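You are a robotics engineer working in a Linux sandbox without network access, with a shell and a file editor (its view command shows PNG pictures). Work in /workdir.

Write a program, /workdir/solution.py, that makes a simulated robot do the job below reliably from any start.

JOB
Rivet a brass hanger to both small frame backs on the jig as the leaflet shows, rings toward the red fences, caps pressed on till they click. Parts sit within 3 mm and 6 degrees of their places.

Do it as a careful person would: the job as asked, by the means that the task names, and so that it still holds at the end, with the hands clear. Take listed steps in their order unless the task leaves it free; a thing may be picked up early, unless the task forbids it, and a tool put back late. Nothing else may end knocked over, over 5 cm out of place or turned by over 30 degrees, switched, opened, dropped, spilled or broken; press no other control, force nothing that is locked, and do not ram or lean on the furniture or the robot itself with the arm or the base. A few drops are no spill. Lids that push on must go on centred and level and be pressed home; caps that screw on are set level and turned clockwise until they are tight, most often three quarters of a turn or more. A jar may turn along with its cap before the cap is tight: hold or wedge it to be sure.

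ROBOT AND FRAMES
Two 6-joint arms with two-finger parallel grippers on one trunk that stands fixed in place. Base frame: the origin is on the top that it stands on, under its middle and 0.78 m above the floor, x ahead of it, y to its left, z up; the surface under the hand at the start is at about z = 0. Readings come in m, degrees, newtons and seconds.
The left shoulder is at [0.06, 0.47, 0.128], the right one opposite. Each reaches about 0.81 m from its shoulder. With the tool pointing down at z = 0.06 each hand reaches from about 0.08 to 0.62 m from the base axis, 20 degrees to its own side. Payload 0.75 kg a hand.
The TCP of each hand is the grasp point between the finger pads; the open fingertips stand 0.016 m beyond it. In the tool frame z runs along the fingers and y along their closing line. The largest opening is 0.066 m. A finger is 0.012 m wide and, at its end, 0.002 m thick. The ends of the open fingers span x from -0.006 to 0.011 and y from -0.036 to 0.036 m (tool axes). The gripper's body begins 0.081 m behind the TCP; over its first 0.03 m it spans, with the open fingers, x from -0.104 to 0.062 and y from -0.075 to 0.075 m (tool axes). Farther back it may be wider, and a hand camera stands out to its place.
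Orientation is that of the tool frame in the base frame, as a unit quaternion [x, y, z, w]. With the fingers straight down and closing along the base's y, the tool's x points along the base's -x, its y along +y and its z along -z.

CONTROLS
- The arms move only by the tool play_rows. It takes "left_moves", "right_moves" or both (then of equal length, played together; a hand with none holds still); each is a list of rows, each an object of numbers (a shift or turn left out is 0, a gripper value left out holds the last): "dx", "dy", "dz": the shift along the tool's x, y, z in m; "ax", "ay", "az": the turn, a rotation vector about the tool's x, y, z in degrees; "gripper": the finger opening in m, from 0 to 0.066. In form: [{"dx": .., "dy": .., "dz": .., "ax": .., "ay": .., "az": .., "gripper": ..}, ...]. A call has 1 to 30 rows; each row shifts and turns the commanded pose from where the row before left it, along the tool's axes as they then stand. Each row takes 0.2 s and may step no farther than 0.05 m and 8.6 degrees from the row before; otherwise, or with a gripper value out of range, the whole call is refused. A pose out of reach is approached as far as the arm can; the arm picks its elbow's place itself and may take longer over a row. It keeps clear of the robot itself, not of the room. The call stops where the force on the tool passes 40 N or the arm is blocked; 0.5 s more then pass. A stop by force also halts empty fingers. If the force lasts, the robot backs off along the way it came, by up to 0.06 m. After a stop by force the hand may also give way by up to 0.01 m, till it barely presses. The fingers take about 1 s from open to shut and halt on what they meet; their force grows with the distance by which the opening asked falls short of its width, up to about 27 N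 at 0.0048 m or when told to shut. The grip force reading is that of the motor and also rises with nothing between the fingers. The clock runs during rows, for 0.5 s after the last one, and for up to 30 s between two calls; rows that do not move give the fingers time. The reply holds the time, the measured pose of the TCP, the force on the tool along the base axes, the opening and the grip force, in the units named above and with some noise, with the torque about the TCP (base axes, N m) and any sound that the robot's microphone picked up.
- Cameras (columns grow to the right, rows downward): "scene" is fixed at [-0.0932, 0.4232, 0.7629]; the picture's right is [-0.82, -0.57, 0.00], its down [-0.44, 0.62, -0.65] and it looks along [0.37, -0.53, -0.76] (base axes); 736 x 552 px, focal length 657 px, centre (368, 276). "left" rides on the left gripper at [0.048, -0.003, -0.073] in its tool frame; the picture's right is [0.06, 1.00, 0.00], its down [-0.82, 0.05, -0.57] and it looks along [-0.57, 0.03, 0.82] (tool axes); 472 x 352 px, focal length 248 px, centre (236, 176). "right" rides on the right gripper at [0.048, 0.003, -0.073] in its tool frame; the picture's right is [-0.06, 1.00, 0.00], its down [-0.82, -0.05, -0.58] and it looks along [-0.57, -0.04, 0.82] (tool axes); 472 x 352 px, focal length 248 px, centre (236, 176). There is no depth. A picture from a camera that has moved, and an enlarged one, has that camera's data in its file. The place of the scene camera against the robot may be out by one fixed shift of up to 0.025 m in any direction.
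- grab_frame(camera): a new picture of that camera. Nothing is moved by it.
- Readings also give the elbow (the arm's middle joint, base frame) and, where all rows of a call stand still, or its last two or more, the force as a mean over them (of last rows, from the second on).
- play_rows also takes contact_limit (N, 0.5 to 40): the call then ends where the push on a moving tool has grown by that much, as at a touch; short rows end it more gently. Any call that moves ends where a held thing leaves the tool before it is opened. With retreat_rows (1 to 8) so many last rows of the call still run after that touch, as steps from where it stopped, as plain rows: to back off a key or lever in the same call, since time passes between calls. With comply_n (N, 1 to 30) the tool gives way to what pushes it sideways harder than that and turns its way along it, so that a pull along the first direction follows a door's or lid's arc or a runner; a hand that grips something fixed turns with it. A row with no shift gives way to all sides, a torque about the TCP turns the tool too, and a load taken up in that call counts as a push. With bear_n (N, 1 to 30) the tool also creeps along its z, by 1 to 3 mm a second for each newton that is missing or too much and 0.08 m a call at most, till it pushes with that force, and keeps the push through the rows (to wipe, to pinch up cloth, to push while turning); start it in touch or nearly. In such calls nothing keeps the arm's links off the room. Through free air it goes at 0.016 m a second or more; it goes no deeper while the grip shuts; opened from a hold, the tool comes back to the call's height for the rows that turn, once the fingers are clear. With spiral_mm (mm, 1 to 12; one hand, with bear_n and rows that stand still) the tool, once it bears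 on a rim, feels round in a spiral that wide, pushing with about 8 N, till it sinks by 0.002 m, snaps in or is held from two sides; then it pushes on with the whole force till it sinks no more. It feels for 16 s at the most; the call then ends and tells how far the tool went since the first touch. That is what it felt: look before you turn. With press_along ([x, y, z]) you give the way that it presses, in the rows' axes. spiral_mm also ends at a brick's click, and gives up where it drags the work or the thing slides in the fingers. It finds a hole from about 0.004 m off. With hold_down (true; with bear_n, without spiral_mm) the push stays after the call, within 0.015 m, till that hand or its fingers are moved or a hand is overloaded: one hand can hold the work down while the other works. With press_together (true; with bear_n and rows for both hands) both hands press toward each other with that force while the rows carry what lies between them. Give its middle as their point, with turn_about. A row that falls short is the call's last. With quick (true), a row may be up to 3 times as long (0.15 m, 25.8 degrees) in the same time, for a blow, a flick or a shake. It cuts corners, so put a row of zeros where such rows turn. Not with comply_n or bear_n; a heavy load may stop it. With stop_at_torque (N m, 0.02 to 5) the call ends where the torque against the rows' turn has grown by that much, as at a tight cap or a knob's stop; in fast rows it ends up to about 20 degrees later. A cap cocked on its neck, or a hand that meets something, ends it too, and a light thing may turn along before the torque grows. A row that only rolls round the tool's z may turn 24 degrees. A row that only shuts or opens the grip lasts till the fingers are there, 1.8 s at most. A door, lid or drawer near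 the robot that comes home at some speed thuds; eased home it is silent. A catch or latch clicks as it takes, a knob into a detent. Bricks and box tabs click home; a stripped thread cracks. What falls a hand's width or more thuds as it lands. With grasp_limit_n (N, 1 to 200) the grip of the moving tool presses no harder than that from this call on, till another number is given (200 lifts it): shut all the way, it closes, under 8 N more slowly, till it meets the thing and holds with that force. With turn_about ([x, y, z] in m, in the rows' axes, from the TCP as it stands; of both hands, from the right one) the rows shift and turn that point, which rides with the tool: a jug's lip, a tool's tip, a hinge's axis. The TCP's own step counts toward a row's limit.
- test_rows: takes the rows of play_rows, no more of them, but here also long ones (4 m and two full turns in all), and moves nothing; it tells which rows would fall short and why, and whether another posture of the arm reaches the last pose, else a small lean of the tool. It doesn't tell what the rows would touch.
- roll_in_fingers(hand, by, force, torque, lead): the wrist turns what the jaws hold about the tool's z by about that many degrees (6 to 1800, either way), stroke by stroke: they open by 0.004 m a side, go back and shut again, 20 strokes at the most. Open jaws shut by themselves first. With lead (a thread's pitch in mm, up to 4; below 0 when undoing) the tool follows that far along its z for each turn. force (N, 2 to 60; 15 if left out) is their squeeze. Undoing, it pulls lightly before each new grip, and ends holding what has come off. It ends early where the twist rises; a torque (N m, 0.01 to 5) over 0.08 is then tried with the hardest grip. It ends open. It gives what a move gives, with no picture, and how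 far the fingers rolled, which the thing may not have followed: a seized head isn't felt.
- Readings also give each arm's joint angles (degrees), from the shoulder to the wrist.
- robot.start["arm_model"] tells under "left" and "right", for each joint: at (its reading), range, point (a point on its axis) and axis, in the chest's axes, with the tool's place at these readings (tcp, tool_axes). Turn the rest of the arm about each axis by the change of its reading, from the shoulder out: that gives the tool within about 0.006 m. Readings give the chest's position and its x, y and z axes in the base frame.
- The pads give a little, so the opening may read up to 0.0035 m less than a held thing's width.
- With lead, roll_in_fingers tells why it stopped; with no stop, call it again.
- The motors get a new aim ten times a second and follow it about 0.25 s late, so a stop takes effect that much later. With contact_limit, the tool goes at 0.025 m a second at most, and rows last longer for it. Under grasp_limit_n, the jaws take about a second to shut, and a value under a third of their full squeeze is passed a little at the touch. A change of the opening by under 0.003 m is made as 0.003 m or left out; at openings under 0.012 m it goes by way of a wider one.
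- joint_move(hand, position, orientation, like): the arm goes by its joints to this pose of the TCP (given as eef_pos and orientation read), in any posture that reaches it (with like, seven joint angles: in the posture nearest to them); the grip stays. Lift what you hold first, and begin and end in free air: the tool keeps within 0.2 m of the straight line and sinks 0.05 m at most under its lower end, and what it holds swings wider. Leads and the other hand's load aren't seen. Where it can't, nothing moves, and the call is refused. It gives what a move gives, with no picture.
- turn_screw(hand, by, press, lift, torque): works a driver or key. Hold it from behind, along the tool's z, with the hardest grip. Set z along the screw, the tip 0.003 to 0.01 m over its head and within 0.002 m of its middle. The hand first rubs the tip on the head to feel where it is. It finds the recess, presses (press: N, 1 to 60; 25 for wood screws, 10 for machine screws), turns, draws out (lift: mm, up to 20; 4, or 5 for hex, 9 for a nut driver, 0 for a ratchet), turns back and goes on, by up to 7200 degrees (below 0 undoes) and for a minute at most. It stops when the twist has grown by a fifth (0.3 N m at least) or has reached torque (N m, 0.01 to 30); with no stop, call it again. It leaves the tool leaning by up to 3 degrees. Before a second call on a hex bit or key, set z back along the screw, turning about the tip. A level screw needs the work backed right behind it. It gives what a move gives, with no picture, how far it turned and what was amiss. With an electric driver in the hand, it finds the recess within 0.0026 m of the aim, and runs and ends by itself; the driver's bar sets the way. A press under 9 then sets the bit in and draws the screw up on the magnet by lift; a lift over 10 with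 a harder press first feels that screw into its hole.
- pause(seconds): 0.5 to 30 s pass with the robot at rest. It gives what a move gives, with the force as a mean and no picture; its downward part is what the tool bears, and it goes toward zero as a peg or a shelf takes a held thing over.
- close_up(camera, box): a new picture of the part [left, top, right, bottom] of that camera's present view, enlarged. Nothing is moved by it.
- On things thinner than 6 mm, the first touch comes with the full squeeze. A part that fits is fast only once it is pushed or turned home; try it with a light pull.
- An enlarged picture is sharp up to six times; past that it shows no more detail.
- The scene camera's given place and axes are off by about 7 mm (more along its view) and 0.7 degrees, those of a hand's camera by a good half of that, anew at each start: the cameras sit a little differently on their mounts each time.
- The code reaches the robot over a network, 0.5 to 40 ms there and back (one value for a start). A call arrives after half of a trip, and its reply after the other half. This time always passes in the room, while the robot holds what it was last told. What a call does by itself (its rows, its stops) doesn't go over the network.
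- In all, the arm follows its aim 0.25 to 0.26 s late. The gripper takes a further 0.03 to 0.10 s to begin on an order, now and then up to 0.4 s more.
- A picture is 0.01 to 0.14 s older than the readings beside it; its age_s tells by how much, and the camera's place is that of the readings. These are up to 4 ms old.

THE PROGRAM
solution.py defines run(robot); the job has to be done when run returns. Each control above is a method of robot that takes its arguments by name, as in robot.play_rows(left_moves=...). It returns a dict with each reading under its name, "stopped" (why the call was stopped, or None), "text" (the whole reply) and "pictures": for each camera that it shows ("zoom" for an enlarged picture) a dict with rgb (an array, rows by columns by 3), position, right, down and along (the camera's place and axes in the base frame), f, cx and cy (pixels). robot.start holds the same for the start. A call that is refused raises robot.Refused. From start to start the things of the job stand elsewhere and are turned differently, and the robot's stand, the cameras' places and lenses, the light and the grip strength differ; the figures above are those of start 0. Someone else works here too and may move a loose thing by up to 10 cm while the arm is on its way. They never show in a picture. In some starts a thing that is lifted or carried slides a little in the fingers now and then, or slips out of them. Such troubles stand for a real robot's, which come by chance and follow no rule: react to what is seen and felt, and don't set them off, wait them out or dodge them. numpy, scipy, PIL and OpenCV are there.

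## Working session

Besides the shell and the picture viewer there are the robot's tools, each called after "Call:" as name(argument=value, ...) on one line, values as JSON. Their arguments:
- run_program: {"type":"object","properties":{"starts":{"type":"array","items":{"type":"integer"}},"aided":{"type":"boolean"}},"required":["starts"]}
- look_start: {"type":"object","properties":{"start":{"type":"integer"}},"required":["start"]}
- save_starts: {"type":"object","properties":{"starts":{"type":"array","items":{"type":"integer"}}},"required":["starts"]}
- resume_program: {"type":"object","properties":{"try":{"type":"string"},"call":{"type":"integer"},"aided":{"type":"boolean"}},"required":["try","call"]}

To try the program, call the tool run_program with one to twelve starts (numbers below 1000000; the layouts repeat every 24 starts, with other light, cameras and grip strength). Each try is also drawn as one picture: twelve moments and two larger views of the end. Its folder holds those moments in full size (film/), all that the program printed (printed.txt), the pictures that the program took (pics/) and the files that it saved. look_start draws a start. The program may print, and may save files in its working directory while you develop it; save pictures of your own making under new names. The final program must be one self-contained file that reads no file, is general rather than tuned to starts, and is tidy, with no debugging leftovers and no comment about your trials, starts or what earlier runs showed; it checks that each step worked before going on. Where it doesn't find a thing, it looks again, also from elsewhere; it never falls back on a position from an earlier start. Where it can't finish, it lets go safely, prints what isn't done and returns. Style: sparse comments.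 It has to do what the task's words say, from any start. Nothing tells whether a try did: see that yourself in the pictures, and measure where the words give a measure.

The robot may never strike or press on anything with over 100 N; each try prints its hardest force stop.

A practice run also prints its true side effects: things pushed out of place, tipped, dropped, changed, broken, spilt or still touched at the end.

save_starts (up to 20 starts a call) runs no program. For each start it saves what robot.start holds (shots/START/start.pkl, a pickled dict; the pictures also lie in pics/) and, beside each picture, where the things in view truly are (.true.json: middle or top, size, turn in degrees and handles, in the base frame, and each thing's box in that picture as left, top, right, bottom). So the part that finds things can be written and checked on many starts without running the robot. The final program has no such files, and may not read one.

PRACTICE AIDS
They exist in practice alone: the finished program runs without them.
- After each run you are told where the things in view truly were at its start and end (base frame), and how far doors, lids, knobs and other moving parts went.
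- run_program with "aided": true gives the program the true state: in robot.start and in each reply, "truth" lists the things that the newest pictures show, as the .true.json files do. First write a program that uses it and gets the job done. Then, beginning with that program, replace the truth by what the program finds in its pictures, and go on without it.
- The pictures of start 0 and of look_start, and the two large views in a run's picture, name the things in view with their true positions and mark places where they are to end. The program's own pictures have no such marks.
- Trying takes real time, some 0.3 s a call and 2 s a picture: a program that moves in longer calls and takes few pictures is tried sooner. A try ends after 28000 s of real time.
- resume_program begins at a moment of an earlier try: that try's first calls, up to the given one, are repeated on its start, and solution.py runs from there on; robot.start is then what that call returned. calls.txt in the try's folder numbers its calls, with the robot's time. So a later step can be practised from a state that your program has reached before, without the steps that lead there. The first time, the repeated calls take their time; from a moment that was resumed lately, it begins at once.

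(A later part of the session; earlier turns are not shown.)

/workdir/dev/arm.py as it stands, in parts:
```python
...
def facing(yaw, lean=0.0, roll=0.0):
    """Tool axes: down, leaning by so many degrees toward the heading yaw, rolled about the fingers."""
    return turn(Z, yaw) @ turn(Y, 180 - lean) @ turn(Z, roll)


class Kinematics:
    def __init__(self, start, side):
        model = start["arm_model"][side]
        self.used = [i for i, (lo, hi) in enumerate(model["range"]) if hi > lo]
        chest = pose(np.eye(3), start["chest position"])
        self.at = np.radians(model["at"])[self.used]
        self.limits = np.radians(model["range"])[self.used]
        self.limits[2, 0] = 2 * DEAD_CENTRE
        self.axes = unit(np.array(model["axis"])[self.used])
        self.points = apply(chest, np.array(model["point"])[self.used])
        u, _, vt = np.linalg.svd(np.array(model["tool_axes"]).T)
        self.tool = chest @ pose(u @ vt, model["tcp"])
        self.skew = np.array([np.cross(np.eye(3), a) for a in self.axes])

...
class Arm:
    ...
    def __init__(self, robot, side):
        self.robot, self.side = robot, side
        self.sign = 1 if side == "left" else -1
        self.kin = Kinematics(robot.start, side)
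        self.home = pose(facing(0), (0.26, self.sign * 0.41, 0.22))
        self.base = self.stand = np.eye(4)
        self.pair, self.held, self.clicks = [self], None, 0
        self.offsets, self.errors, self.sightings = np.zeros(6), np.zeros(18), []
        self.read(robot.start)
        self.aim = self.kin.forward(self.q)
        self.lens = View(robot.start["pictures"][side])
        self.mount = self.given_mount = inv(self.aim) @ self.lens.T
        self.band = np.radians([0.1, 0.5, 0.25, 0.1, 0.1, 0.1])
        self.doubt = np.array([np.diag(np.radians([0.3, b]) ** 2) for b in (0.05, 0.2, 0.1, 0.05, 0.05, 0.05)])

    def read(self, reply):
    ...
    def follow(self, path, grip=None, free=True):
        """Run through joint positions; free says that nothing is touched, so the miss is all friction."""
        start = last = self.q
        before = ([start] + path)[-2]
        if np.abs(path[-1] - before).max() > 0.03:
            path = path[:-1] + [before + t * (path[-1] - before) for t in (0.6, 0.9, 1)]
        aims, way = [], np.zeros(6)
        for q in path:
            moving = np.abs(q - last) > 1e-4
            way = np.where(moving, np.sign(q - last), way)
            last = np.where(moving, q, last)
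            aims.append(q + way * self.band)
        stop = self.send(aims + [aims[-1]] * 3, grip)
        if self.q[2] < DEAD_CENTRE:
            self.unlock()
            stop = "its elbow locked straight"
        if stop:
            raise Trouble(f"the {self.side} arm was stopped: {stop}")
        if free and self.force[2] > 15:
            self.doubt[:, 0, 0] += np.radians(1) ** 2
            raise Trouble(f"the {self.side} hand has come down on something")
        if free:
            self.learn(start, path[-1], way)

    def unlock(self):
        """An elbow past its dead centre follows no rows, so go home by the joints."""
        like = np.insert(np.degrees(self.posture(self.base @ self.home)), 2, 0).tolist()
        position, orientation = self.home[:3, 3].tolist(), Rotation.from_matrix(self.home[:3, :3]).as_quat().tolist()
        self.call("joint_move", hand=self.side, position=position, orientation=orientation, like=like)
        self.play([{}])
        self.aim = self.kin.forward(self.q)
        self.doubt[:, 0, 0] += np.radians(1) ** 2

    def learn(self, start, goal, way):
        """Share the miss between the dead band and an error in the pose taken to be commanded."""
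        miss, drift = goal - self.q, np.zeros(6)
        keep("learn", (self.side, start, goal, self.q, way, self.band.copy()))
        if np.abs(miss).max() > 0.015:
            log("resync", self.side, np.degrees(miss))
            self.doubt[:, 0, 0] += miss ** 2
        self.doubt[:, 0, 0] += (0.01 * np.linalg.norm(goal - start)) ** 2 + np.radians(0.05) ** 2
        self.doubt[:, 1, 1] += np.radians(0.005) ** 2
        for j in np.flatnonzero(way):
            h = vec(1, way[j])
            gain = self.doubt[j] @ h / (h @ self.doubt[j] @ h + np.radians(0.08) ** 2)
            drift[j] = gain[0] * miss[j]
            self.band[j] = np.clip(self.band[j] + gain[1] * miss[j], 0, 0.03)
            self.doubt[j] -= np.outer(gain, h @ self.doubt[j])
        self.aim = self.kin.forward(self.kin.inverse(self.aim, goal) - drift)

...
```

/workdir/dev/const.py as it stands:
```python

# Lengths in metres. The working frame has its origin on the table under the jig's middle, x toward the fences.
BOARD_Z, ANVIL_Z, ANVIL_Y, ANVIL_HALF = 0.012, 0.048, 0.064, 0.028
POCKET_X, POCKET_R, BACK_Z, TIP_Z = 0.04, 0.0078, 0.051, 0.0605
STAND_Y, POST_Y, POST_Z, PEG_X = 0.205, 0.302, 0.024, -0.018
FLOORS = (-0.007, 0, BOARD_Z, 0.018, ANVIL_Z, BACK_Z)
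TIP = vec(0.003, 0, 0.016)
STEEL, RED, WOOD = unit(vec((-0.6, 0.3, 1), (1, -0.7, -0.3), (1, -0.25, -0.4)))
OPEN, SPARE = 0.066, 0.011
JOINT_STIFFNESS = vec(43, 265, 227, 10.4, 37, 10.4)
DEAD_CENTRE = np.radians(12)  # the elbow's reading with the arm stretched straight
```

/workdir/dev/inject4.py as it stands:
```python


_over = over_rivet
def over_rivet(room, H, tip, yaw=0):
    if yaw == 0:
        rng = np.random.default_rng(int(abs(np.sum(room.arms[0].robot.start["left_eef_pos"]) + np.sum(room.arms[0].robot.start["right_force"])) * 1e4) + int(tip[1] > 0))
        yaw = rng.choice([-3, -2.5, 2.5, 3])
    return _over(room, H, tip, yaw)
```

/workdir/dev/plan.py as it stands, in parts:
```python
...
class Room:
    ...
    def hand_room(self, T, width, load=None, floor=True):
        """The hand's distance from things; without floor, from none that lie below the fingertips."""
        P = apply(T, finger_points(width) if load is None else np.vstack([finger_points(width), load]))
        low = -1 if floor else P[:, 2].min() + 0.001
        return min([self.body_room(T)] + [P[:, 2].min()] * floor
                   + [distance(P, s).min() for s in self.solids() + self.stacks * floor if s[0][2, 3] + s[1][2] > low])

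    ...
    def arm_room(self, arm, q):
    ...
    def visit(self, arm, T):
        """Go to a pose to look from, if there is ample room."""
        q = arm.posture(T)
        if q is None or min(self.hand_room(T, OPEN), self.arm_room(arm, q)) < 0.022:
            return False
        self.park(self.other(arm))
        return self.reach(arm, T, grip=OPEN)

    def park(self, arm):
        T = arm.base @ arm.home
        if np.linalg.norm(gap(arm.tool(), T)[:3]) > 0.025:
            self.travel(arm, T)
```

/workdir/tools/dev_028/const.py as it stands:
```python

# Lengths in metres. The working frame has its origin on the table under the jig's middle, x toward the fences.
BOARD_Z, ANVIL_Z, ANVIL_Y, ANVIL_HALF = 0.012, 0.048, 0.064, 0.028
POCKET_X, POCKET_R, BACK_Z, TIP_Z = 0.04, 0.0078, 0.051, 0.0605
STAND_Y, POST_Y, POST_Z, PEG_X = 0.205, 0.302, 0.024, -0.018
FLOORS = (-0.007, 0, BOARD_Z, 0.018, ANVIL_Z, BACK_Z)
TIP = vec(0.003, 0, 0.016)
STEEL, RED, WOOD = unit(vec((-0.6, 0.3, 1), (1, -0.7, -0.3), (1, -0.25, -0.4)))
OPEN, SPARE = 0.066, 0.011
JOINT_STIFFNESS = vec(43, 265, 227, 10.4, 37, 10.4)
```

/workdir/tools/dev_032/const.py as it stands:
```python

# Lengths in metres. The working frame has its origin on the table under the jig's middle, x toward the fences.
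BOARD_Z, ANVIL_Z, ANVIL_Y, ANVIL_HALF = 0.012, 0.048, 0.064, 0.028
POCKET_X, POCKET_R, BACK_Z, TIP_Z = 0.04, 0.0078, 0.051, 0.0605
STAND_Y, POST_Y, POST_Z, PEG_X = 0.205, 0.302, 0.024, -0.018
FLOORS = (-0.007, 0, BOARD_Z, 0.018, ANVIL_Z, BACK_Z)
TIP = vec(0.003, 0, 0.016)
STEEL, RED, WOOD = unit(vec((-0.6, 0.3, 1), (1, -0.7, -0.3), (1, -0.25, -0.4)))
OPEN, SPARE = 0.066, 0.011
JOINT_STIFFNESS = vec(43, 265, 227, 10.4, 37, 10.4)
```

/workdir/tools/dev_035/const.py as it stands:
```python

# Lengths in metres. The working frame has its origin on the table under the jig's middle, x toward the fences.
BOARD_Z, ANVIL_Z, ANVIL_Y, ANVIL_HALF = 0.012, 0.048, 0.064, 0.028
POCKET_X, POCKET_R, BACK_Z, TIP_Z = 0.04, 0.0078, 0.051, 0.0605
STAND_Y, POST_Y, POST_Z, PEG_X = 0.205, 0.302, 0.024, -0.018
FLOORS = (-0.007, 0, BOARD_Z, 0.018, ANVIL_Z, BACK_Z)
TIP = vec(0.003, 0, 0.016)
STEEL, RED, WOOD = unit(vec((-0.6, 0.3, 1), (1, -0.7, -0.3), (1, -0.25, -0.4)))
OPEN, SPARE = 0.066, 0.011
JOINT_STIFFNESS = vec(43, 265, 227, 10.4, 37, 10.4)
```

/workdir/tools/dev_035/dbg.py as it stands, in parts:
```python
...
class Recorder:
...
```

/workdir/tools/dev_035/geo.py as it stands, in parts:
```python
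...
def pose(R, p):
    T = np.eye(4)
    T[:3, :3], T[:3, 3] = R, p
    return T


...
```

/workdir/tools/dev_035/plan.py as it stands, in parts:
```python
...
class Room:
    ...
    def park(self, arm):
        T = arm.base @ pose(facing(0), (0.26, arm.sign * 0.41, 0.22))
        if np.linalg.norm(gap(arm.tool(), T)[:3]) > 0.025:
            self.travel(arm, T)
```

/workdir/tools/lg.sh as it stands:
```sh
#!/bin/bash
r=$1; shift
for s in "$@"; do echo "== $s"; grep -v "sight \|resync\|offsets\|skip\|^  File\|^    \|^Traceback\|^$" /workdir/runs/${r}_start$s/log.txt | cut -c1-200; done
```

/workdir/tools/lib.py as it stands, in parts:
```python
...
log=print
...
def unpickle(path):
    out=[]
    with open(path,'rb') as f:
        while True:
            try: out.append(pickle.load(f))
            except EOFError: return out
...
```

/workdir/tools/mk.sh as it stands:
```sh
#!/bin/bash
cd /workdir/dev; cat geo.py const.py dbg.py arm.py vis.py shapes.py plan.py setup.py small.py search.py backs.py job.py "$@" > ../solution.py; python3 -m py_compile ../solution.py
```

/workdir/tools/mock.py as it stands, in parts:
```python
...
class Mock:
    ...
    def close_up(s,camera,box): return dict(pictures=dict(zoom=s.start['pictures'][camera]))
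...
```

```bash
cd /workdir; python3 - <<'E'
p='dev/arm.py'; s=open(p).read()
s=s.replace("""        self.limits[2, 0] = 2 * DEAD_CENTRE
""","""        self.limits[2, 0] = np.radians(25)  # the elbow's dead centre is at about 12 degrees
""")
s=s.replace("""        if self.q[2] < DEAD_CENTRE:
            self.unlock()
            stop = "its elbow locked straight"
""","")
s=s[:s.index("    def unlock(self):")]+s[s.index("    def learn(self, start"):]
s=s.replace("""        self.home = pose(facing(0), (0.26, self.sign * 0.41, 0.22))
""","")
open(p,'w').write(s)
p='dev/plan.py'; s=open(p).read()
s=s.replace("""        T = arm.base @ arm.home
""","""        T = arm.base @ pose(facing(0), (0.26, arm.sign * 0.41, 0.22))
""")
s=s.replace("""        if q is None or min(self.hand_room(T, OPEN), self.arm_room(arm, q)) < 0.022:""","""        if q is None or q[2] < 0.6 or min(self.hand_room(T, OPEN), self.arm_room(arm, q)) < 0.022:""")
open(p,'w').write(s)
p='dev/const.py'; s=open(p).read()
s=s[:s.index("DEAD_CENTRE")]
open(p,'w').write(s)
E
diff -r dev tools/dev_035 | grep -v "^Only" | head -150; tools/mk.sh inject4.py
```

```text
diff -r dev/arm.py tools/dev_035/arm.py
40d39
<         self.limits[2, 0] = np.radians(25)  # the elbow's dead centre is at about 12 degrees
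diff -r dev/job.py tools/dev_035/job.py
3,5d2
< CROSSWISE = list(itertools.product([0], (0, 6, 12), (0, 180)))  # ways to face with the fingers closing along y
< 
< 
87,88c84
< def see_laid_back(room, side, spread):
<     """The arm that looks at the back on this side's anvil, and that back's pose counted from its place."""
---
> def back_is_set(room, side):
90c86
<     arm = look_at(room, apply(home, BACK.middle), 0.25, yaws=(-90, -60, -120))
---
>     arm = look_at(room, vec(0, side * ANVIL_Y, BACK_Z), 0.25, yaws=(-90, -60, -120))
92,102c88
<     score, T = recognise(view, BACK, [home], 0.005, spread)
<     keep_view("watch", view, ("frame back", T, score))
<     log("inspect back", round(score, 2), gap(home, T)[:3] * 1e3, np.degrees(rotvec(T[:3, :3])), arm.side, spread is FLAT)
<     if score < 0.4:
<         raise Trouble("the frame back is not to be seen on its anvil")
<     room.loose["back", side] = slab(spot(*T[:2, 3], ANVIL_Z) @ pose(turn(Z, heading(T[:3, 0])), np.zeros(3)))
<     return arm, inv(home) @ T
< 
< 
< def back_is_set(room, side):
<     arm, T = see_laid_back(room, side, FREE)
---
>     score, T = recognise(view, BACK, [home], 0.005, FREE)
104c90,91
<     return sharp > 0.4 and np.linalg.norm(T[:3, 3]) < 0.006 and tilt(T) < 2.8
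---
>     log("inspect back", round(score, 2), gap(home, T)[:3] * 1e3, np.degrees(rotvec(T[:3, :3])), round(sharp, 2))
>     return min(score, sharp) > 0.4 and np.linalg.norm(gap(home, T)[:3]) < 0.006 and tilt(T) < 2.8
137c124
<     arm = room.arms[side < 0]
---
>     arm, ways = room.arms[side < 0], list(itertools.product([0], (0, 6, 12), (0, 180)))
142c129
<         G = come_over(room, arm, T[:3, 3] + (0.027, 0, 0.002), CROSSWISE, 0.048, 0.03)
---
>         G = come_over(room, arm, T[:3, 3] + (0.027, 0, 0.002), ways, 0.048, 0.03)
194,213d180
< def centre_back(room, side):
<     """Swing a back about its rivet to the middle of its anvil, by pushing a long edge near the free end."""
<     arm, home, (_, T) = room.arms[side < 0], spot(0, side * ANVIL_Y, ANVIL_Z), see_laid_back(room, side, FLAT)
<     if abs(T[1, 3]) > 0.0015:
<         out = np.sign(T[1, 3]) * Y
<         beside_edge = vec(-0.07, 0, -0.003) + (BACK.half[1] + 0.004) * out
<         G = come_over(room, arm, apply(home @ T, beside_edge + 0.005 * out), CROSSWISE, 0, 0.03)
<         at = arm.poise(G, TIP, 0.008, 0.001)
<         arm.follow([at(0.004), at(0)], free=False)
<         log("beside", gap(G, arm.tool())[:3] * 1e3)
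<         arm.follow(arm.line(tip_at(G[:3, :3], apply(home, beside_edge)), 0.002), free=False)
<         log("pushed", (apply(arm.tool(), TIP) - apply(home, beside_edge)) * 1e3, out[1])
<         arm.move(shifted(arm.tool(), 0.004 * out + 0.025 * Z), 0.008)
< 
< 
< def back_is_centred(room, side):
<     _, T = see_laid_back(room, side, FLAT)
<     return abs(T[1, 3]) < 0.002 and abs(heading(T[:3, 0])) < 4
< 
< 
279d245
<                     ("frame back centred", centre_back, back_is_centred),
diff -r dev/plan.py tools/dev_035/plan.py
159c159
<         if q is None or q[2] < 0.6 or min(self.hand_room(T, OPEN), self.arm_room(arm, q)) < 0.022:
---
>         if q is None or min(self.hand_room(T, OPEN), self.arm_room(arm, q)) < 0.022:
diff -r dev/setup.py tools/dev_035/setup.py
28,30c28,29
<         places = (aimed(arm, R, vec(0.02, s * (y + more), ANVIL_Z), reach) for more in (0, 0.03, 0.06))
<         with contextlib.suppress(Trouble):
<             if any(room.visit(arm, T) for T in places):
---
>         for T in (aimed(arm, R, vec(0.02, s * (y + more), ANVIL_Z), reach) for more in (0, 0.03, 0.06)):
>             if room.visit(arm, T):
32a32
>                 break
44a45
>     room.park(first)
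46a48
>     room.park(second)
```

Call:
run_program(starts=[343,337,319,201,12,5], aided=true)

```text
start 343: the program ran to its end; ended at 988 s after 524 calls; force stops 0; side effects: none; picture: runs/043_start343/film.png
truly, at the start (base frame, m): press rivet middle [0.197, 0.021, 0.019], turned 74.0 degrees; small frame back middle [0.335, 0.145, 0.05], turned -90.0 degrees; brass hanger middle [0.334, 0.242, 0.027], turned -90.0 degrees; press rivet middle [0.201, -0.099, 0.019], turned -51.0 degrees; small frame back middle [0.335, -0.265, 0.05], turned 90.0 degrees; brass hanger middle [0.333, -0.362, 0.027], turned -90.0 degrees; rivet cap middle [0.484, 0.087, 0.005], turned -95.0 degrees; rivet cap middle [0.405, -0.208, 0.017], turned 82.0 degrees; riveting jig middle [0.335, -0.06, 0.035], turned -90.0 degrees; riveting board middle [0.335, -0.06, 0.024], turned -90.0 degrees; riveting leaflet middle [0.59, -0.16, 0.133], turned -90.0 degrees; mortar crumb middle [0.487, 0.209, -0.004], turned -90.0 degrees; rubber stamp middle [0.26, 0.34, 0.039], turned -75.0 degrees; tile shard middle [0.562, 0.117, -0.004], turned -90.0 degrees; tile shard middle [0.441, 0.403, -0.004], turned -90.0 degrees; mortar lump middle [0.495, 0.409, -0.002], turned -90.0 degrees
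truly, at the end (base frame, m): small frame back middle [0.334, 0.004, 0.05], turned -89.0 degrees; brass hanger middle [0.392, 0.004, 0.054], turned -91.0 degrees; small frame back middle [0.335, -0.124, 0.05], turned -91.0 degrees; brass hanger middle [0.391, -0.123, 0.054], turned -87.0 degrees; rivet cap middle [0.375, 0.004, 0.058], turned -155.0 degrees; rivet cap middle [0.374, -0.124, 0.058], turned 51.0 degrees; rubber stamp middle [0.26, 0.34, 0.039], turned -75.0 degrees; ink pad middle [0.29, 0.49, 0.008], turned -90.0 degrees; tile shard middle [0.441, 0.403, -0.004], turned -90.0 degrees; mortar lump middle [0.447, 0.474, 0.004], turned -90.0 degrees; mortar lump middle [0.495, 0.409, -0.002], turned -90.0 degrees; wooden caddy middle [0.53, -0.523, 0.033], turned -66.0 degrees; picture hanger middle [0.535, -0.472, 0.012], turned -125.0 degrees; picture hanger ring middle [0.542, -0.461, 0.011], turned to -6.7 degrees (shut 0.0, open 100.0); picture hanger middle [0.55, -0.447, 0.013], turned 147.0 degrees; picture hanger ring middle [0.554, -0.472, 0.021], turned to 29.6 degrees (shut 0.0, open 100.0)
truly, parts that move: picture hanger ring turns from 0 (shut) to 100 (open) degrees: -6.7 at the start, -6.7 to 26.2 on the way, 26.2 at the end; picture hanger ring turns from 0 (shut) to 100 (open) degrees: -6.7 at the start, -6.7 to -6.7 on the way, -6.7 at the end; picture hanger ring turns from 0 (shut) to 100 (open) degrees: 29.6 at the start, 29.6 to 29.6 on the way, 29.6 at the end
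the right hand cannot get over the rivet

start 337: the program ran to its end; ended at 1064 s after 572 calls; force stops 0; side effects: none; picture: runs/043_start337/film.png
truly, at the start (base frame, m): press rivet middle [0.339, 0.313, 0.007], turned -129.0 degrees; small frame back middle [0.285, 0.145, 0.05], turned -90.0 degrees; brass hanger middle [0.284, 0.242, 0.027], turned -90.0 degrees; press rivet middle [0.162, -0.315, 0.019], turned 125.0 degrees; small frame back middle [0.285, -0.265, 0.05], turned 90.0 degrees; brass hanger middle [0.283, -0.362, 0.027], turned -90.0 degrees; rivet cap middle [0.442, 0.225, -0.002], turned 89.0 degrees; riveting jig middle [0.285, -0.06, 0.035], turned -90.0 degrees; riveting board middle [0.285, -0.06, 0.024], turned -90.0 degrees; riveting leaflet middle [0.54, -0.16, 0.133], turned -90.0 degrees; rubber stamp middle [0.21, 0.34, 0.039], turned -75.0 degrees; tile shard middle [0.391, 0.403, -0.004], turned -90.0 degrees; mortar crumb middle [0.437, 0.202, -0.004], turned -101.0 degrees; mortar lump middle [0.445, 0.409, -0.002], turned -90.0 degrees; mortar lump middle [0.397, 0.474, 0.004], turned -90.0 degrees; ink pad middle [0.24, 0.49, 0.008], turned -90.0 degrees
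truly, at the end (base frame, m): small frame back middle [0.284, 0.005, 0.05], turned -93.0 degrees; brass hanger middle [0.341, 0.004, 0.054], turned -90.0 degrees; small frame back middle [0.284, -0.122, 0.05], turned -91.0 degrees; brass hanger middle [0.341, -0.123, 0.054], turned -88.0 degrees; rivet cap middle [0.324, 0.004, 0.058], turned 74.0 degrees; rivet cap middle [0.325, -0.124, 0.058], turned -101.0 degrees; rubber stamp middle [0.21, 0.34, 0.039], turned -75.0 degrees; ink pad middle [0.24, 0.49, 0.008], turned -90.0 degrees; tile shard middle [0.391, 0.403, -0.004], turned -90.0 degrees; mortar lump middle [0.397, 0.474, 0.004], turned -90.0 degrees; mortar lump middle [0.445, 0.409, -0.002], turned -90.0 degrees; wooden caddy middle [0.48, -0.523, 0.033], turned -66.0 degrees; picture hanger middle [0.519, -0.46, 0.017], turned -90.0 degrees; mortar lump middle [0.538, 0.439, 0.011], turned -90.0 degrees; picture hanger middle [0.525, -0.48, 0.01], turned -138.0 degrees; wood offcut middle [0.501, -0.564, 0.014], turned -78.0 degrees

start 319: the program ran to its end; ended at 1151 s after 614 calls; force stops 0; side effects: none; picture: runs/043_start319/film.png
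truly, at the start (base frame, m): press rivet middle [0.197, 0.021, 0.019], turned 74.0 degrees; small frame back middle [0.335, 0.145, 0.05], turned -90.0 degrees; brass hanger middle [0.334, 0.242, 0.027], turned -90.0 degrees; press rivet middle [0.201, -0.099, 0.019], turned -51.0 degrees; small frame back middle [0.335, -0.265, 0.05], turned 90.0 degrees; brass hanger middle [0.333, -0.362, 0.027], turned -90.0 degrees; rivet cap middle [0.484, 0.087, 0.005], turned -95.0 degrees; rivet cap middle [0.405, -0.208, 0.017], turned 82.0 degrees; riveting jig middle [0.335, -0.06, 0.035], turned -90.0 degrees; riveting board middle [0.335, -0.06, 0.024], turned -90.0 degrees; riveting leaflet middle [0.59, -0.16, 0.133], turned -90.0 degrees; mortar crumb middle [0.487, 0.209, -0.004], turned -90.0 degrees; rubber stamp middle [0.26, 0.34, 0.039], turned -75.0 degrees; tile shard middle [0.562, 0.117, -0.004], turned -90.0 degrees; tile shard middle [0.441, 0.403, -0.004], turned -90.0 degrees; ink pad middle [0.29, 0.49, 0.008], turned -90.0 degrees
truly, at the end (base frame, m): small frame back middle [0.335, 0.004, 0.05], turned -90.0 degrees; brass hanger middle [0.391, 0.004, 0.054], turned -92.0 degrees; small frame back middle [0.335, -0.123, 0.05], turned -90.0 degrees; brass hanger middle [0.392, -0.124, 0.054], turned -88.0 degrees; rivet cap middle [0.375, 0.004, 0.058], turned -160.0 degrees; rivet cap middle [0.375, -0.124, 0.058], turned 35.0 degrees; rubber stamp middle [0.26, 0.34, 0.039], turned -75.0 degrees; ink pad middle [0.29, 0.49, 0.008], turned -90.0 degrees; tile shard middle [0.441, 0.403, -0.004], turned -90.0 degrees; split rivet middle [0.453, -0.5, 0.012], turned -124.0 degrees; mortar lump middle [0.447, 0.474, 0.004], turned -90.0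 degrees; split rivet middle [0.464, -0.516, 0.014], turned -159.0 degrees; split rivet middle [0.471, -0.511, 0.01], turned 130.0 degrees; split rivet middle [0.475, -0.514, 0.012], turned 130.0 degrees; mortar lump middle [0.495, 0.409, -0.002], turned -90.0 degrees; wooden caddy middle [0.53, -0.523, 0.033], turned -66.0 degrees

start 201: the program ran to its end; ended at 1351 s after 739 calls; force stops 1, the hardest at 46 N; side effects: none; picture: runs/043_start201/film.png
truly, at the start (base frame, m): press rivet middle [0.372, 0.306, 0.005], turned 63.0 degrees; small frame back middle [0.335, 0.145, 0.05], turned -90.0 degrees; brass hanger middle [0.334, 0.242, 0.027], turned -90.0 degrees; press rivet middle [0.283, -0.432, 0.007], turned 12.0 degrees; small frame back middle [0.335, -0.265, 0.05], turned 90.0 degrees; brass hanger middle [0.334, -0.362, 0.027], turned -90.0 degrees; rivet cap middle [0.456, 0.198, 0.017], turned -79.0 degrees; rivet cap middle [0.467, -0.282, 0.017], turned -5.0 degrees; riveting jig middle [0.335, -0.06, 0.035], turned -90.0 degrees; riveting board middle [0.335, -0.06, 0.024], turned -90.0 degrees; rubber stamp middle [0.26, 0.34, 0.039], turned -75.0 degrees; mortar crumb middle [0.487, 0.209, -0.004], turned -90.0 degrees; riveting leaflet middle [0.59, -0.16, 0.133], turned -90.0 degrees; tile shard middle [0.441, 0.403, -0.004], turned -90.0 degrees; mortar lump middle [0.495, 0.409, -0.002], turned -90.0 degrees; tile shard middle [0.562, 0.118, -0.004], turned -90.0 degrees
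truly, at the end (base frame, m): small frame back middle [0.329, -0.032, 0.052], turned -84.0 degrees; brass hanger middle [0.31, 0.006, 0.055], turned -91.0 degrees; small frame back middle [0.335, -0.124, 0.05], turned -89.0 degrees; brass hanger middle [0.392, -0.123, 0.054], turned -89.0 degrees; rivet cap middle [0.456, 0.198, 0.017], turned -79.0 degrees; rivet cap middle [0.376, -0.123, 0.058], turned 10.0 degrees; rubber stamp middle [0.26, 0.34, 0.039], turned -75.0 degrees; ink pad middle [0.29, 0.49, 0.008], turned -90.0 degrees; tile shard middle [0.441, 0.403, -0.004], turned -90.0 degrees; mortar lump middle [0.447, 0.474, 0.004], turned -90.0 degrees; mortar lump middle [0.495, 0.409, -0.002], turned -90.0 degrees; wooden caddy middle [0.53, -0.523, 0.033], turned -65.0 degrees; picture hanger middle [0.55, -0.447, 0.013], turned 147.0 degrees; wire spool middle [0.509, -0.591, 0.015], turned -70.0 degrees; picture hanger middle [0.569, -0.459, 0.017], turned -90.0 degrees; nail punch middle [0.553, -0.529, 0.012], turned 26.0 degrees
the left arm was stopped: stopped in row 6 (left hand): the force on the tool passed its limit at 46 N (the readings are from after the stop); the commanded pose is now the measured one
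the rivet's tip is not to be seen
the rivet's tip is not to be seen
the rivet's tip is not to be seen
the rivet's tip is not to be seen
the rivet's tip is not to be seen
the rivet's tip is not to be seen
the rivet's tip is not to be seen
the cap is no longer where it was
Not done on the left: hanger on the rivet, cap on the rivet, cap pressed home, frame back centred, ring toward the fence.

start 12: the program ran to its end; ended at 972 s after 511 calls; force stops 0; side effects: none; picture: runs/043_start12/film.png
truly, at the start (base frame, m): press rivet middle [0.201, 0.294, 0.007], turned 159.0 degrees; small frame back middle [0.335, 0.145, 0.05], turned -90.0 degrees; brass hanger middle [0.334, 0.242, 0.027], turned -90.0 degrees; press rivet middle [0.244, -0.411, 0.007], turned 113.0 degrees; small frame back middle [0.335, -0.265, 0.05], turned 90.0 degrees; brass hanger middle [0.333, -0.362, 0.027], turned -90.0 degrees; rivet cap middle [0.471, 0.098, 0.017], turned -10.0 degrees; rivet cap middle [0.47, -0.124, 0.017], turned -69.0 degrees; riveting jig middle [0.335, -0.06, 0.035], turned -90.0 degrees; riveting board middle [0.335, -0.06, 0.024], turned -90.0 degrees; riveting leaflet middle [0.59, -0.16, 0.133], turned -90.0 degrees; rubber stamp middle [0.26, 0.34, 0.039], turned -75.0 degrees; tile shard middle [0.441, 0.403, -0.004], turned -90.0 degrees; tile shard middle [0.562, 0.117, -0.004], turned -90.0 degrees; ink pad middle [0.29, 0.49, 0.008], turned -90.0 degrees; mortar lump middle [0.495, 0.409, -0.002], turned -90.0 degrees
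truly, at the end (base frame, m): small frame back middle [0.334, 0.005, 0.05], turned -93.0 degrees; brass hanger middle [0.391, 0.005, 0.054], turned -87.0 degrees; small frame back middle [0.335, -0.125, 0.05], turned -88.0 degrees; brass hanger middle [0.392, -0.124, 0.054], turned -91.0 degrees; rivet cap middle [0.374, 0.004, 0.058], turned -24.0 degrees; rivet cap middle [0.375, -0.124, 0.058], turned 156.0 degrees; rubber stamp middle [0.26, 0.34, 0.039], turned -75.0 degrees; ink pad middle [0.29, 0.49, 0.008], turned -90.0 degrees; tile shard middle [0.441, 0.403, -0.004], turned -90.0 degrees; mortar lump middle [0.447, 0.474, 0.004], turned -90.0 degrees; split rivet middle [0.468, -0.485, 0.012], turned -136.0 degrees; split rivet middle [0.472, -0.497, 0.014], turned 159.0 degrees; split rivet middle [0.475, -0.514, 0.012], turned 130.0 degrees; mortar lump middle [0.495, 0.409, -0.002], turned -90.0 degrees; wooden caddy middle [0.53, -0.523, 0.033], turned -66.0 degrees; picture hanger middle [0.55, -0.447, 0.013], turned 147.0 degrees
truly, parts that move: picture hanger ring turns from 0 (shut) to 100 (open) degrees: 26.2 at the start, 26.2 to 26.2 on the way, 26.2 at the end

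start 5: the program ran to its end; ended at 845 s after 486 calls; force stops 0; side effects: none; picture: runs/043_start5/film.png
truly, at the start (base frame, m): press rivet middle [0.2, 0.205, 0.019], turned -170.0 degrees; small frame back middle [0.285, 0.145, 0.05], turned -90.0 degrees; brass hanger middle [0.284, 0.242, 0.027], turned -90.0 degrees; press rivet middle [0.135, -0.163, 0.007], turned 107.0 degrees; small frame back middle [0.285, -0.265, 0.05], turned 90.0 degrees; brass hanger middle [0.283, -0.362, 0.027], turned -90.0 degrees; rivet cap middle [0.395, 0.147, 0.017], turned 37.0 degrees; rivet cap middle [0.395, -0.305, 0.017], turned -115.0 degrees; riveting jig middle [0.285, -0.06, 0.035], turned -90.0 degrees; riveting board middle [0.285, -0.06, 0.024], turned -90.0 degrees; mortar crumb middle [0.437, 0.209, -0.004], turned -90.0 degrees; rubber stamp middle [0.21, 0.34, 0.039], turned -75.0 degrees; tile shard middle [0.391, 0.403, -0.004], turned -90.0 degrees; mortar lump middle [0.445, 0.409, -0.002], turned -90.0 degrees; tile shard middle [0.512, 0.117, -0.004], turned -90.0 degrees; riveting leaflet middle [0.54, -0.16, 0.133], turned -90.0 degrees
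truly, at the end (base frame, m): small frame back middle [0.284, 0.005, 0.05], turned -93.0 degrees; brass hanger middle [0.341, 0.003, 0.054], turned -92.0 degrees; small frame back middle [0.284, -0.125, 0.05], turned -87.0 degrees; brass hanger middle [0.341, -0.124, 0.054], turned -90.0 degrees; rivet cap middle [0.325, 0.003, 0.058], turned 22.0 degrees; rivet cap middle [0.324, -0.124, 0.058], turned -100.0 degrees; rubber stamp middle [0.21, 0.34, 0.039], turned -75.0 degrees; ink pad middle [0.24, 0.49, 0.008], turned -90.0 degrees; tile shard middle [0.391, 0.403, -0.004], turned -90.0 degrees; mortar lump middle [0.397, 0.474, 0.004], turned -90.0 degrees; split rivet middle [0.414, -0.516, 0.014], turned -159.0 degrees; split rivet middle [0.425, -0.514, 0.012], turned 130.0 degrees; mortar lump middle [0.445, 0.409, -0.002], turned -90.0 degrees; wooden caddy middle [0.48, -0.523, 0.033], turned -66.0 degrees; picture hanger middle [0.5, -0.447, 0.013], turned 147.0 degrees; picture hanger ring middle [0.506, -0.457, 0.02], turned to 26.2 degrees (shut 0.0, open 100.0)
truly, parts that move: picture hanger ring turns from 0 (shut) to 100 (open) degrees: 26.2 at the start, 26.2 to 26.2 on the way, 26.2 at the end
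```

```bash
cd /workdir; tools/lg.sh 043 201 | grep -n "" | sed -n '1,400p' | grep -n -A70 "set_back 1" | head -130
```

```text
43:43:[172] ----- set_back 1
44-44:[178] back 0.87 [ 0.88 -0.  ] [  0.43 205.03  48.04] 0.0
45-45:[182] turned 16 [ 0.67 -2.36  6.41] [ 6.25 -7.66  3.59]
46-46:[188] back 0.87 [0.89 0.  ] [ -3.19 210.03  48.06] 15.5
47-47:[194] tip 0.5 [40.19 63.86 60.5 ]
48-48:[199] in [-0.63  0.19 -0.42] [-0.08  0.07  0.04] [  94.19   23.04  137.43  -96.99   81.62 -104.83] [-70.  32.  26.]
49-49:[205] held 0.85 0.93 [ 2.17 -0.38 -1.59] [ 0.52  8.6  -3.  ] hole [42.28 64.61 73.46]
50-50:[208] held 0.86 0.94 [-0.07 -0.22  0.07] [ 0.49  7.98 -3.18] hole [39.11 63.26 71.56]
51-51:[210] poise 0 [ 0.17 -0.12 -0.21] elbow 125
52-52:[213] down [-0.45 -0.91 -0.  ] stub 0.63 [-0.02  0.27 -0.  ] hole 0.79 [0.66 2.36 0.01]
53-53:[216] held 0.86 0.93 [0.09 0.21 0.18] [ 0.01  6.89 -2.56] hole [40.1  62.46 73.48]
54-54:[220] poise 2 [ 0.06 -0.5  -0.39] elbow 125
55-55:[223] down [-0.63  1.18 -2.85] stub 0.87 [-0.88  0.46  0.01] hole 0.79 [-0.36  1.4  -2.84]
56-56:[232] inspect back 0.75 [-1.79  1.25  0.78] [ 1.4  -0.55 -1.62] left False
57-57:[233] ----- set_back -1
58-58:[240] back 0.86 [0.   0.87] [   0.21 -204.81   48.04] 180.0
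59-59:[244] turned 55 [1.85 3.26 5.97] [3.37 4.25 4.46]
60-60:[250] back 0.76 [0.01 0.9 ] [   8.01 -211.06   48.03] -130.1
61-61:[255] turned 57 [ 4.99 -1.67  6.73] [5.6  2.96 4.43]
62-62:[262] back 0.78 [0.   0.88] [  -1.04 -211.01   48.03] -68.5
63-63:[267] turned 53 [2.28 3.46 6.06] [-4.7  -2.22 11.68]
64-64:[273] back 0.82 [0.01 0.86] [   2.6  -203.51   48.01] -12.9
65-65:[281] tip 0.49 [ 39.51 -64.57  60.5 ]
66-66:[286] in [-1.02  0.93  0.9 ] [0.48 0.18 0.28] [  88.08   21.8   139.29  -76.57   88.99 -108.7 ] [-70.  -0.  26.]
67-67:[292] held 0.74 0.94 [ 2.87 -0.58 -1.34] [-0.45  8.09  1.93] hole [ 43.39 -69.76  73.67]
68-68:[295] held 0.8 0.94 [0.13 0.02 0.17] [-0.28  7.46  2.71] hole [ 37.75 -62.33  72.14]
69-69:[300] poise 3 [ 0.39  0.03 -0.82] elbow 126
70-70:[303] down [ 0.68 -0.55 -1.26] stub 0.91 [ 0.02 -0.38  0.  ] hole 0.91 [ 0.66 -0.69 -1.26]
71-71:[312] inspect back 0.77 [-1.25 -1.7  -0.21] [-0.2   0.1   1.76] right False
72-72:[313] ----- set_hanger 1
73-73:[318] inspect hanger 0.7 [0.22 0.14 0.09] [-0.02  0.02 -0.16]
74-74:[321] pick left hanger 0 0 10 False 29 [ 0. -0.  0.] seen 0.79 [0.2  0.13 0.42]
75-75:[323] poise 1 [ 0.12  0.26 -0.74] elbow 122
76-76:[324] at [ 0.72 -0.43 -0.3 ]
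77-77:[326] in hand [0.66 0.54] 0.0171 [ 0.03  0.23 -0.04] 0 hanger z27 t0 d1 27
78-78:[328] in hand [0.7  0.57] 0.0171 [ 0.02  0.04 -0.06] 0 hanger z53 t0 d1 53
79-79:[331] target 0.53 [-0.43  0.32  0.01]
80-80:[332] in hand [0.56 0.46] 0.0171 [ 0.04 -0.06 -0.13] 1 hanger z79 t1 d1 77
81-81:[338] poise 4 [-0.34  0.04 -0.05] elbow 51
82-82:[339] REPLY stopped in row 6 (left hand): the force on the tool passed its limit at 46 N (the readings are from after the stop); the commanded pose is now the measured one None
83-83:[339] TROUBLE the left arm was stopped: stopped in row 6 (left hand): the force on the tool passed its limit at 46 N (the readings are from after the stop); the commanded pose is now the measured one 
84-84:[348] inspect hanger 0.05 [ 2.08 -8.11  0.95] [-1.26  1.24 -2.18]
85-85:[351] inspect hanger 0.03 [ 1.37 -3.25 -0.14] [ 0.13  0.66 -2.94]
86-86:[351] ----- set_hanger 1
87-87:[354] inspect hanger 0.12 [-0.45  4.48  0.  ] [-0.    0.    0.14]
88-88:[356] survey left [-149.49   56.7   245.2 ] 0
89-89:[359] identify hanger [0.54 0.54 0.  ] [-22.77  59.94  53.05] 0 176 hanger z55 t2 d2
90-90:[362] identify hanger [0.37 0.37 0.  ] [-23.    59.43  53.11] 0 72 hanger z55 t2 d2
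91-91:[365] pick left hanger 0 -2 10 False 29 [ 0. -0.  0.] seen 0.62 [0.17 0.12 1.03]
92-92:[367] poise 1 [ 0.07 -0.15  0.08] elbow 67
93-93:[368] at [ 0.64 -0.58  1.88]
94-94:[370] in hand [0.53 0.39] 0.0171 [-0.47  0.16  0.07] 0 hanger z55 t1 d1 54
95-95:[372] in hand [0.57 0.48] 0.0171 [ 0.77  0.02 -0.09] 0 hanger z55 t1 d0 78
96-96:[375] target 0.02 [-0.58 -3.68  0.  ]
97-97:[375] TROUBLE the rivet's tip is not to be seen ['set_hanger', 'set_on']
98-98:[384] inspect hanger 0.04 [ 2.3  -5.51  0.03] [ -1.1   -0.47 -10.66]
99-99:[387] inspect hanger 0.03 [ 0.62 -0.98  0.18] [ 0.17 -0.36 -3.47]
100-100:[387] ----- set_hanger 1
101-101:[390] inspect hanger 0.12 [-0.45  4.58 -0.  ] [-0.   -0.   -0.07]
102-102:[392] survey left [-148.67   55.39  243.44] 0
103-103:[395] identify hanger [0.56 0.56 0.  ] [-22.62  60.79  53.04] 0 175 hanger z55 t2 d2
104-104:[398] identify hanger [0.45 0.45 0.  ] [-23.04  60.04  53.08] 0 37 hanger z55 t2 d2
105-105:[401] pick left hanger 0 -1 10 False 29 [ 0. -0.  0.] seen 0.64 [0.07 0.11 0.8 ]
106-106:[402] poise 0 [-0.62  0.45  0.03] elbow 67
107-107:[403] at [ 1.03 -0.27  1.97]
108-108:[405] in hand [0.52 0.4 ] 0.0171 [-0.67  0.16  0.08] 0 hanger z55 t1 d1 54
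109-109:[407] in hand [0.59 0.44] 0.0171 [ 0.05  0.05 -0.07] 0 hanger z55 t1 d1 77
110-110:[410] target 0.02 [-0.41 -0.03  0.  ]
111-111:[410] TROUBLE the rivet's tip is not to be seen ['set_hanger', 'set_on']
112-112:[419] inspect hanger 0.03 [ 4.09 -0.53  0.44] [  2.92   0.26 -11.36]
113-113:[422] inspect hanger 0.03 [ 0.18 -1.55 -0.08] [-0.17 -0.11 -6.09]
```

View /workdir/runs/043_start201/film.png

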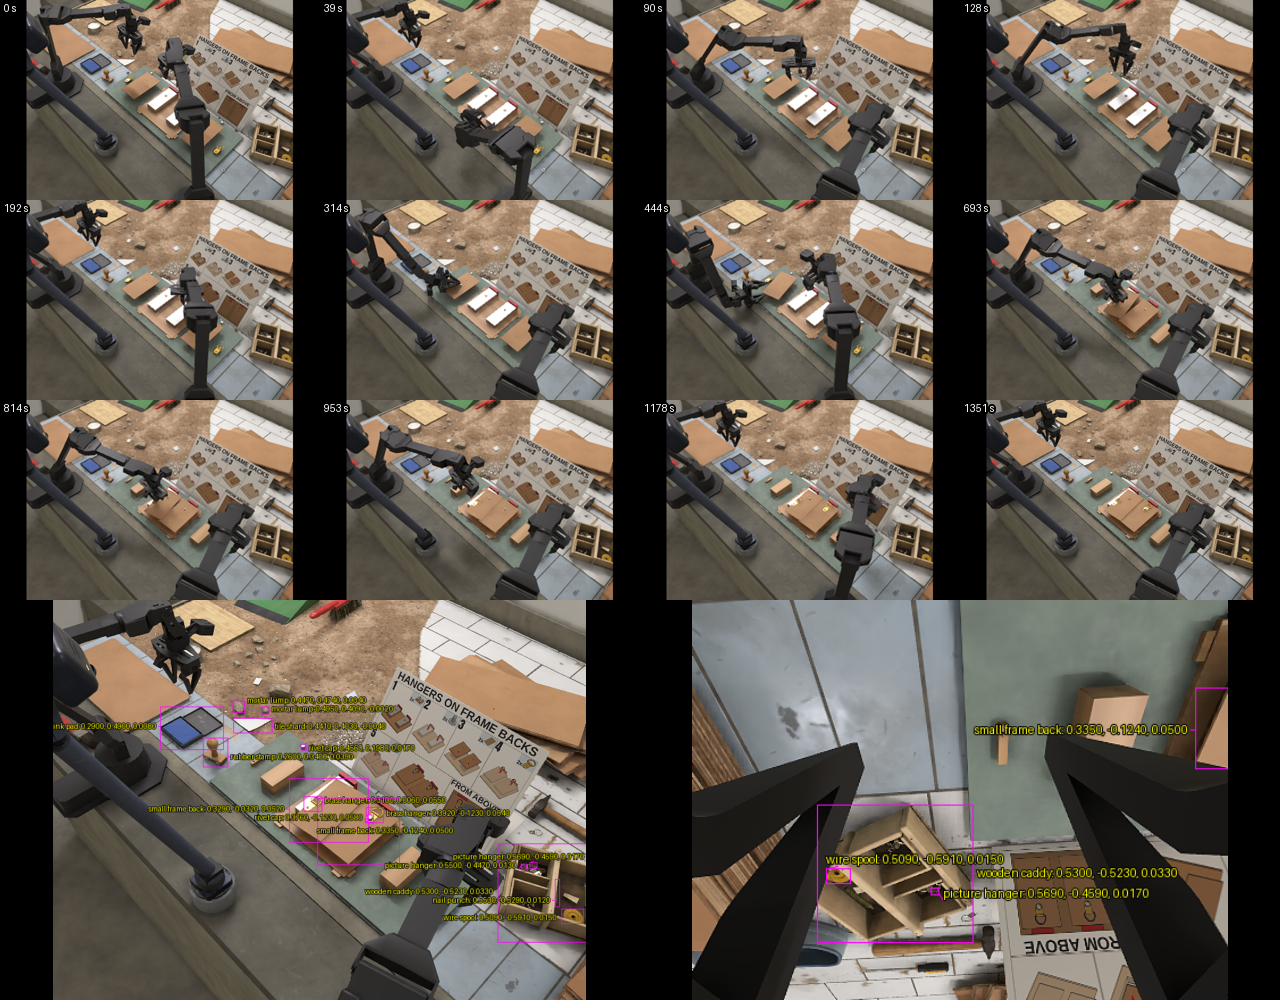

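```bash
cd /workdir; cat tools/calls.py; python3 tools/calls.py 043_start201 329 352; cat tools/track.py; python3 tools/track.py 043_start201 "small frame back" 300 356
```

```text
import os; os.environ['MODS']='geo const arm'
exec(open('/workdir/tools/lib.py').read())
run=sys.argv[1]; lo,hi=map(int,sys.argv[2:4])
R=unpickle(f'/workdir/runs/{run}/record.pkl'); jig=np.array([o for o in R[0]['truth'] if o['name']=='riveting jig'][0]['centre'])*(1,1,0)
for i in range(lo,hi+1):
    n,k,r=R[i]
    if n=='test_rows': print(i,'test',r['text'][:170]); continue
    if n!='play_rows': print(i,n,k.get('camera')); continue
    s='left' if 'left_moves' in k else 'right'; Rm=Rotation.from_quat(r[s+'_orientation']).as_matrix()
    print(i,s,len(k[s+'_moves']),'tip',((r[s+'_eef_pos']+Rm@TIP-jig)*1e3).round(1),'z',Rm[:,2],'x',Rm[:,0],'F',np.round(r[s+'_force']),'q',np.round(np.delete(r[s+'_joint angles'],2)),'w',r[s+'_gripper_width'],(r['stopped'] or '')[:20])
329 test every row is in reach
330 left 26 tip [72.2 62.7 71.9] z [ 0.22  0.04 -0.98] x [-0.97 -0.06 -0.22] F [  8. -11.   2.] q [ 58.  49.  41. -12.  86.  62.] w 0.0171 
331 close_up left
332 close_up left
333 left 8 tip [53.1 62.8 61.3] z [ 0.21  0.04 -0.98] x [-0.97 -0.06 -0.22] F [  9. -13.  -0.] q [ 59.  46.  49. -12.  82.  64.] w 0.0171 
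334 left 8 tip [52.4 62.9 62.9] z [ 0.22  0.01 -0.97] x [-0.97 -0.06 -0.22] F [-4. 10. -2.] q [ 59.  44.  52. -12.  78.  64.] w 0.0171 
335 left 8 tip [52.5 62.2 58.1] z [ 0.22  0.02 -0.98] x [-0.97 -0.06 -0.22] F [-6. 10. -1.] q [ 59.  44.  51. -12.  79.  64.] w 0.0171 
336 left 8 tip [53.1 63.3 58.5] z [ 0.22  0.03 -0.98] x [-0.97 -0.06 -0.22] F [-6. 10. -1.] q [ 59.  44.  51. -12.  79.  64.] w 0.0171 
337 left 8 tip [54.1 61.9 59. ] z [ 0.22  0.02 -0.98] x [-0.97 -0.06 -0.22] F [-2.  4.  0.] q [ 59.  45.  51. -12.  79.  64.] w 0.0171 
338 left 8 tip [52.7 62.6 58.8] z [ 0.22  0.02 -0.98] x [-0.97 -0.05 -0.22] F [-5.  8. -0.] q [ 59.  44.  52. -12.  79.  64.] w 0.0171 
339 left 7 tip [54.7 61.6 54.2] z [ 0.22  0.05 -0.97] x [-0.97 -0.05 -0.23] F [ 4. -6.  2.] q [ 59.  46.  49. -13.  80.  64.] w 0.0171 stopped in row 6 (le
340 left 3 tip [54.7 61.7 54. ] z [ 0.22  0.05 -0.97] x [-0.97 -0.05 -0.23] F [ 4. -7.  3.] q [ 59.  46.  49. -13.  80.  64.] w 0.0171 
341 test every row is in reach
342 left 14 tip [-29.4  64.3  64.4] z [ 0.22  0.04 -0.97] x [-0.97 -0.04 -0.23] F [ 1. -2.  2.] q [ 67.  35.  67. -13.  76.  73.] w 0.0171 
343 left 6 tip [-27.1  62.3  53.8] z [ 0.23  0.04 -0.97] x [-0.97 -0.04 -0.23] F [0. 2. 4.] q [ 67.  36.  67. -14.  74.  73.] w 0.0171 
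344 left 3 tip [-25.9  61.8  53.3] z [ 0.23  0.04 -0.97] x [-0.97 -0.05 -0.23] F [ 1. -3.  6.] q [ 67.  36.  67. -14.  74.  74.] w 0.028 
345 left 6 tip [-25.6  62.   73.5] z [ 0.23  0.05 -0.97] x [-0.97 -0.05 -0.23] F [ 1. -2. -5.] q [ 67.  36.  64. -14.  78.  73.] w 0.0283 
346 test every row is in reach
347 left 17 tip [ 53.6  69.9 101.8] z [ 0.29 -0.19 -0.94] x [-0.74  0.57 -0.35] F [  6. -10.  -0.] q [58. 30. 70. -9. 62. 24.] w 0.0661 
348 close_up left
349 test every row is in reach
350 left 20 tip [58.7 71.7 99.9] z [ 0.03 -0.3  -0.95] x [-0.04  0.95 -0.31] F [-3.  4.  1.] q [ 50.  34.  64.  11.  68. -40.] w 0.0661 
351 close_up left
352 test every row is in reach
import os; os.environ['MODS']='geo const arm'
exec(open('/workdir/tools/lib.py').read())
run,name=sys.argv[1:3]; lo,hi=(map(int,sys.argv[3:5]) if len(sys.argv)>3 else (0,99999))
R=unpickle(f'/workdir/runs/{run}/record.pkl'); jig=np.array([o for o in R[0]['truth'] if o['name']=='riveting jig'][0]['centre'])*(1,1,0)
seen={}
for i in range(1,len(R)):
    if not R[i][2].get('pictures') or not lo<=i<=hi: continue
    for o in R[i][2].get('truth') or []:
        if o['name']==name: seen.setdefault((tuple(((o['centre']-jig)*1e3).round().astype(int).tolist()),o['tilt'],o.get('yaw')),[]).append(i)
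for k,v in seen.items(): print(k,v[:3],'..',v[-1],len(v))
((-1, 66, 50), 0, -92.0) [302, 303, 312] .. 332 10
((0, -66, 63), 7, -88.0) [302, 303] .. 303 2
((-1, -66, 50), 0, -88.0) [312, 313, 318] .. 332 8
((-5, 38, 52), 2, -78.0) [348, 351, 354] .. 354 3
((0, -66, 50), 0, -87.0) [348, 351, 354] .. 354 3
```

```bash
cd /workdir; cat > dev/stop3.py <<'E'


def run(robot):
    robot = Recorder(robot)
    log(robot.start["text"])
    for cam, box in (("left", [150, 110, 330, 244]), ("left", [0, 0, 472, 352])):
        r = robot.close_up(camera=cam, box=box)
        for o in r["truth"]:
            log(o)
E
tools/mk.sh stop3.py; python3 - <<'E'
import os; os.environ['MODS']='geo const arm'
exec(open('/workdir/tools/lib.py').read())
R=unpickle('/workdir/runs/043_start201/record.pkl')
for i in (338,339,342):
    print(i, np.array([[r[k] for k in ('dx','dy','dz')] for r in R[i][1]['left_moves']])*1e3, R[i][2]['clock'])
print(R[339][2]['text'])
E
```

```text
338 [[ -5.21   2.56 -17.11]
 [  0.     0.     0.  ]
 [  5.16  -1.27  14.49]
 [  0.45  -0.11   1.98]
 [  0.15  -0.04   0.66]
 [  0.     0.     0.  ]
 [  0.     0.     0.  ]
 [  0.     0.     0.  ]] 685.4
339 [[ 0.26 -0.17  1.89]
 [ 0.44 -0.17  1.95]
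 [ 0.44 -0.18  1.95]
 [ 0.45 -0.2   1.95]
 [ 0.    0.    0.  ]
 [ 0.    0.    0.  ]
 [ 0.    0.    0.  ]] 687.1
342 [[ -5.66  -0.14 -23.48]
 [ -3.23   0.62 -14.23]
 [  7.32  -0.1    2.14]
 [ 14.51  -0.57  -3.82]
 [ 20.02   0.64  -4.89]
 [ 20.14   2.28  -4.48]
 [ 14.75   2.69  -3.01]
 [  5.39   1.2   -1.04]
 [  5.89   0.4   22.95]
 [  1.13  -0.11   4.56]
 [  0.38  -0.03   1.52]
 [  0.     0.     0.  ]
 [  0.     0.     0.  ]
 [  0.     0.     0.  ]] 691.7
clock: 687.1
left_eef_pos: [0.389, 0.001, 0.0705]
left_orientation: [-0.028, 0.993, 0.02, 0.113]
left_force: [3.8, -5.8, 1.8]
left_mean force: [-5.93, 8.83, 8.59]
left_moment: [0.09, -0.04, 0.05]
left_gripper_width: 0.0171
left_grip_force: 12.7
left_joint angles: [59.2, 46.1, 0.0, 49.2, -12.6, 80.5, 64.0]
left_elbow: [0.1919, 0.2491, 0.293]
right_eef_pos: [0.2499, -0.4112, 0.2161]
right_orientation: [0.002, 1.0, 0.009, -0.016]
right_force: [0.5, 0.1, 0.0]
right_mean force: [0.53, -0.16, -0.05]
right_moment: [-0.01, 0.01, 0.04]
right_gripper_width: 0.0661
right_grip_force: 0.1
right_joint angles: [15.7, -29.6, 0.0, 120.1, 1.4, 91.0, 15.9]
right_elbow: [-0.0329, -0.496, 0.4179]
left joints allow a turn about the tool's z of: [240.0, -110.0]
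chest position: [0.0001, -0.0, 0.128]
chest axes: [[1.0, 0.0, 0.0], [0.0, 1.0, 0.0], [0.0, 0.0, 1.0]]
stops so far: 1, the hardest at 46 N
stopped in row 6 (left hand): the force on the tool passed its limit at 46 N (the readings are from after the stop); the commanded pose is now the measured one
```

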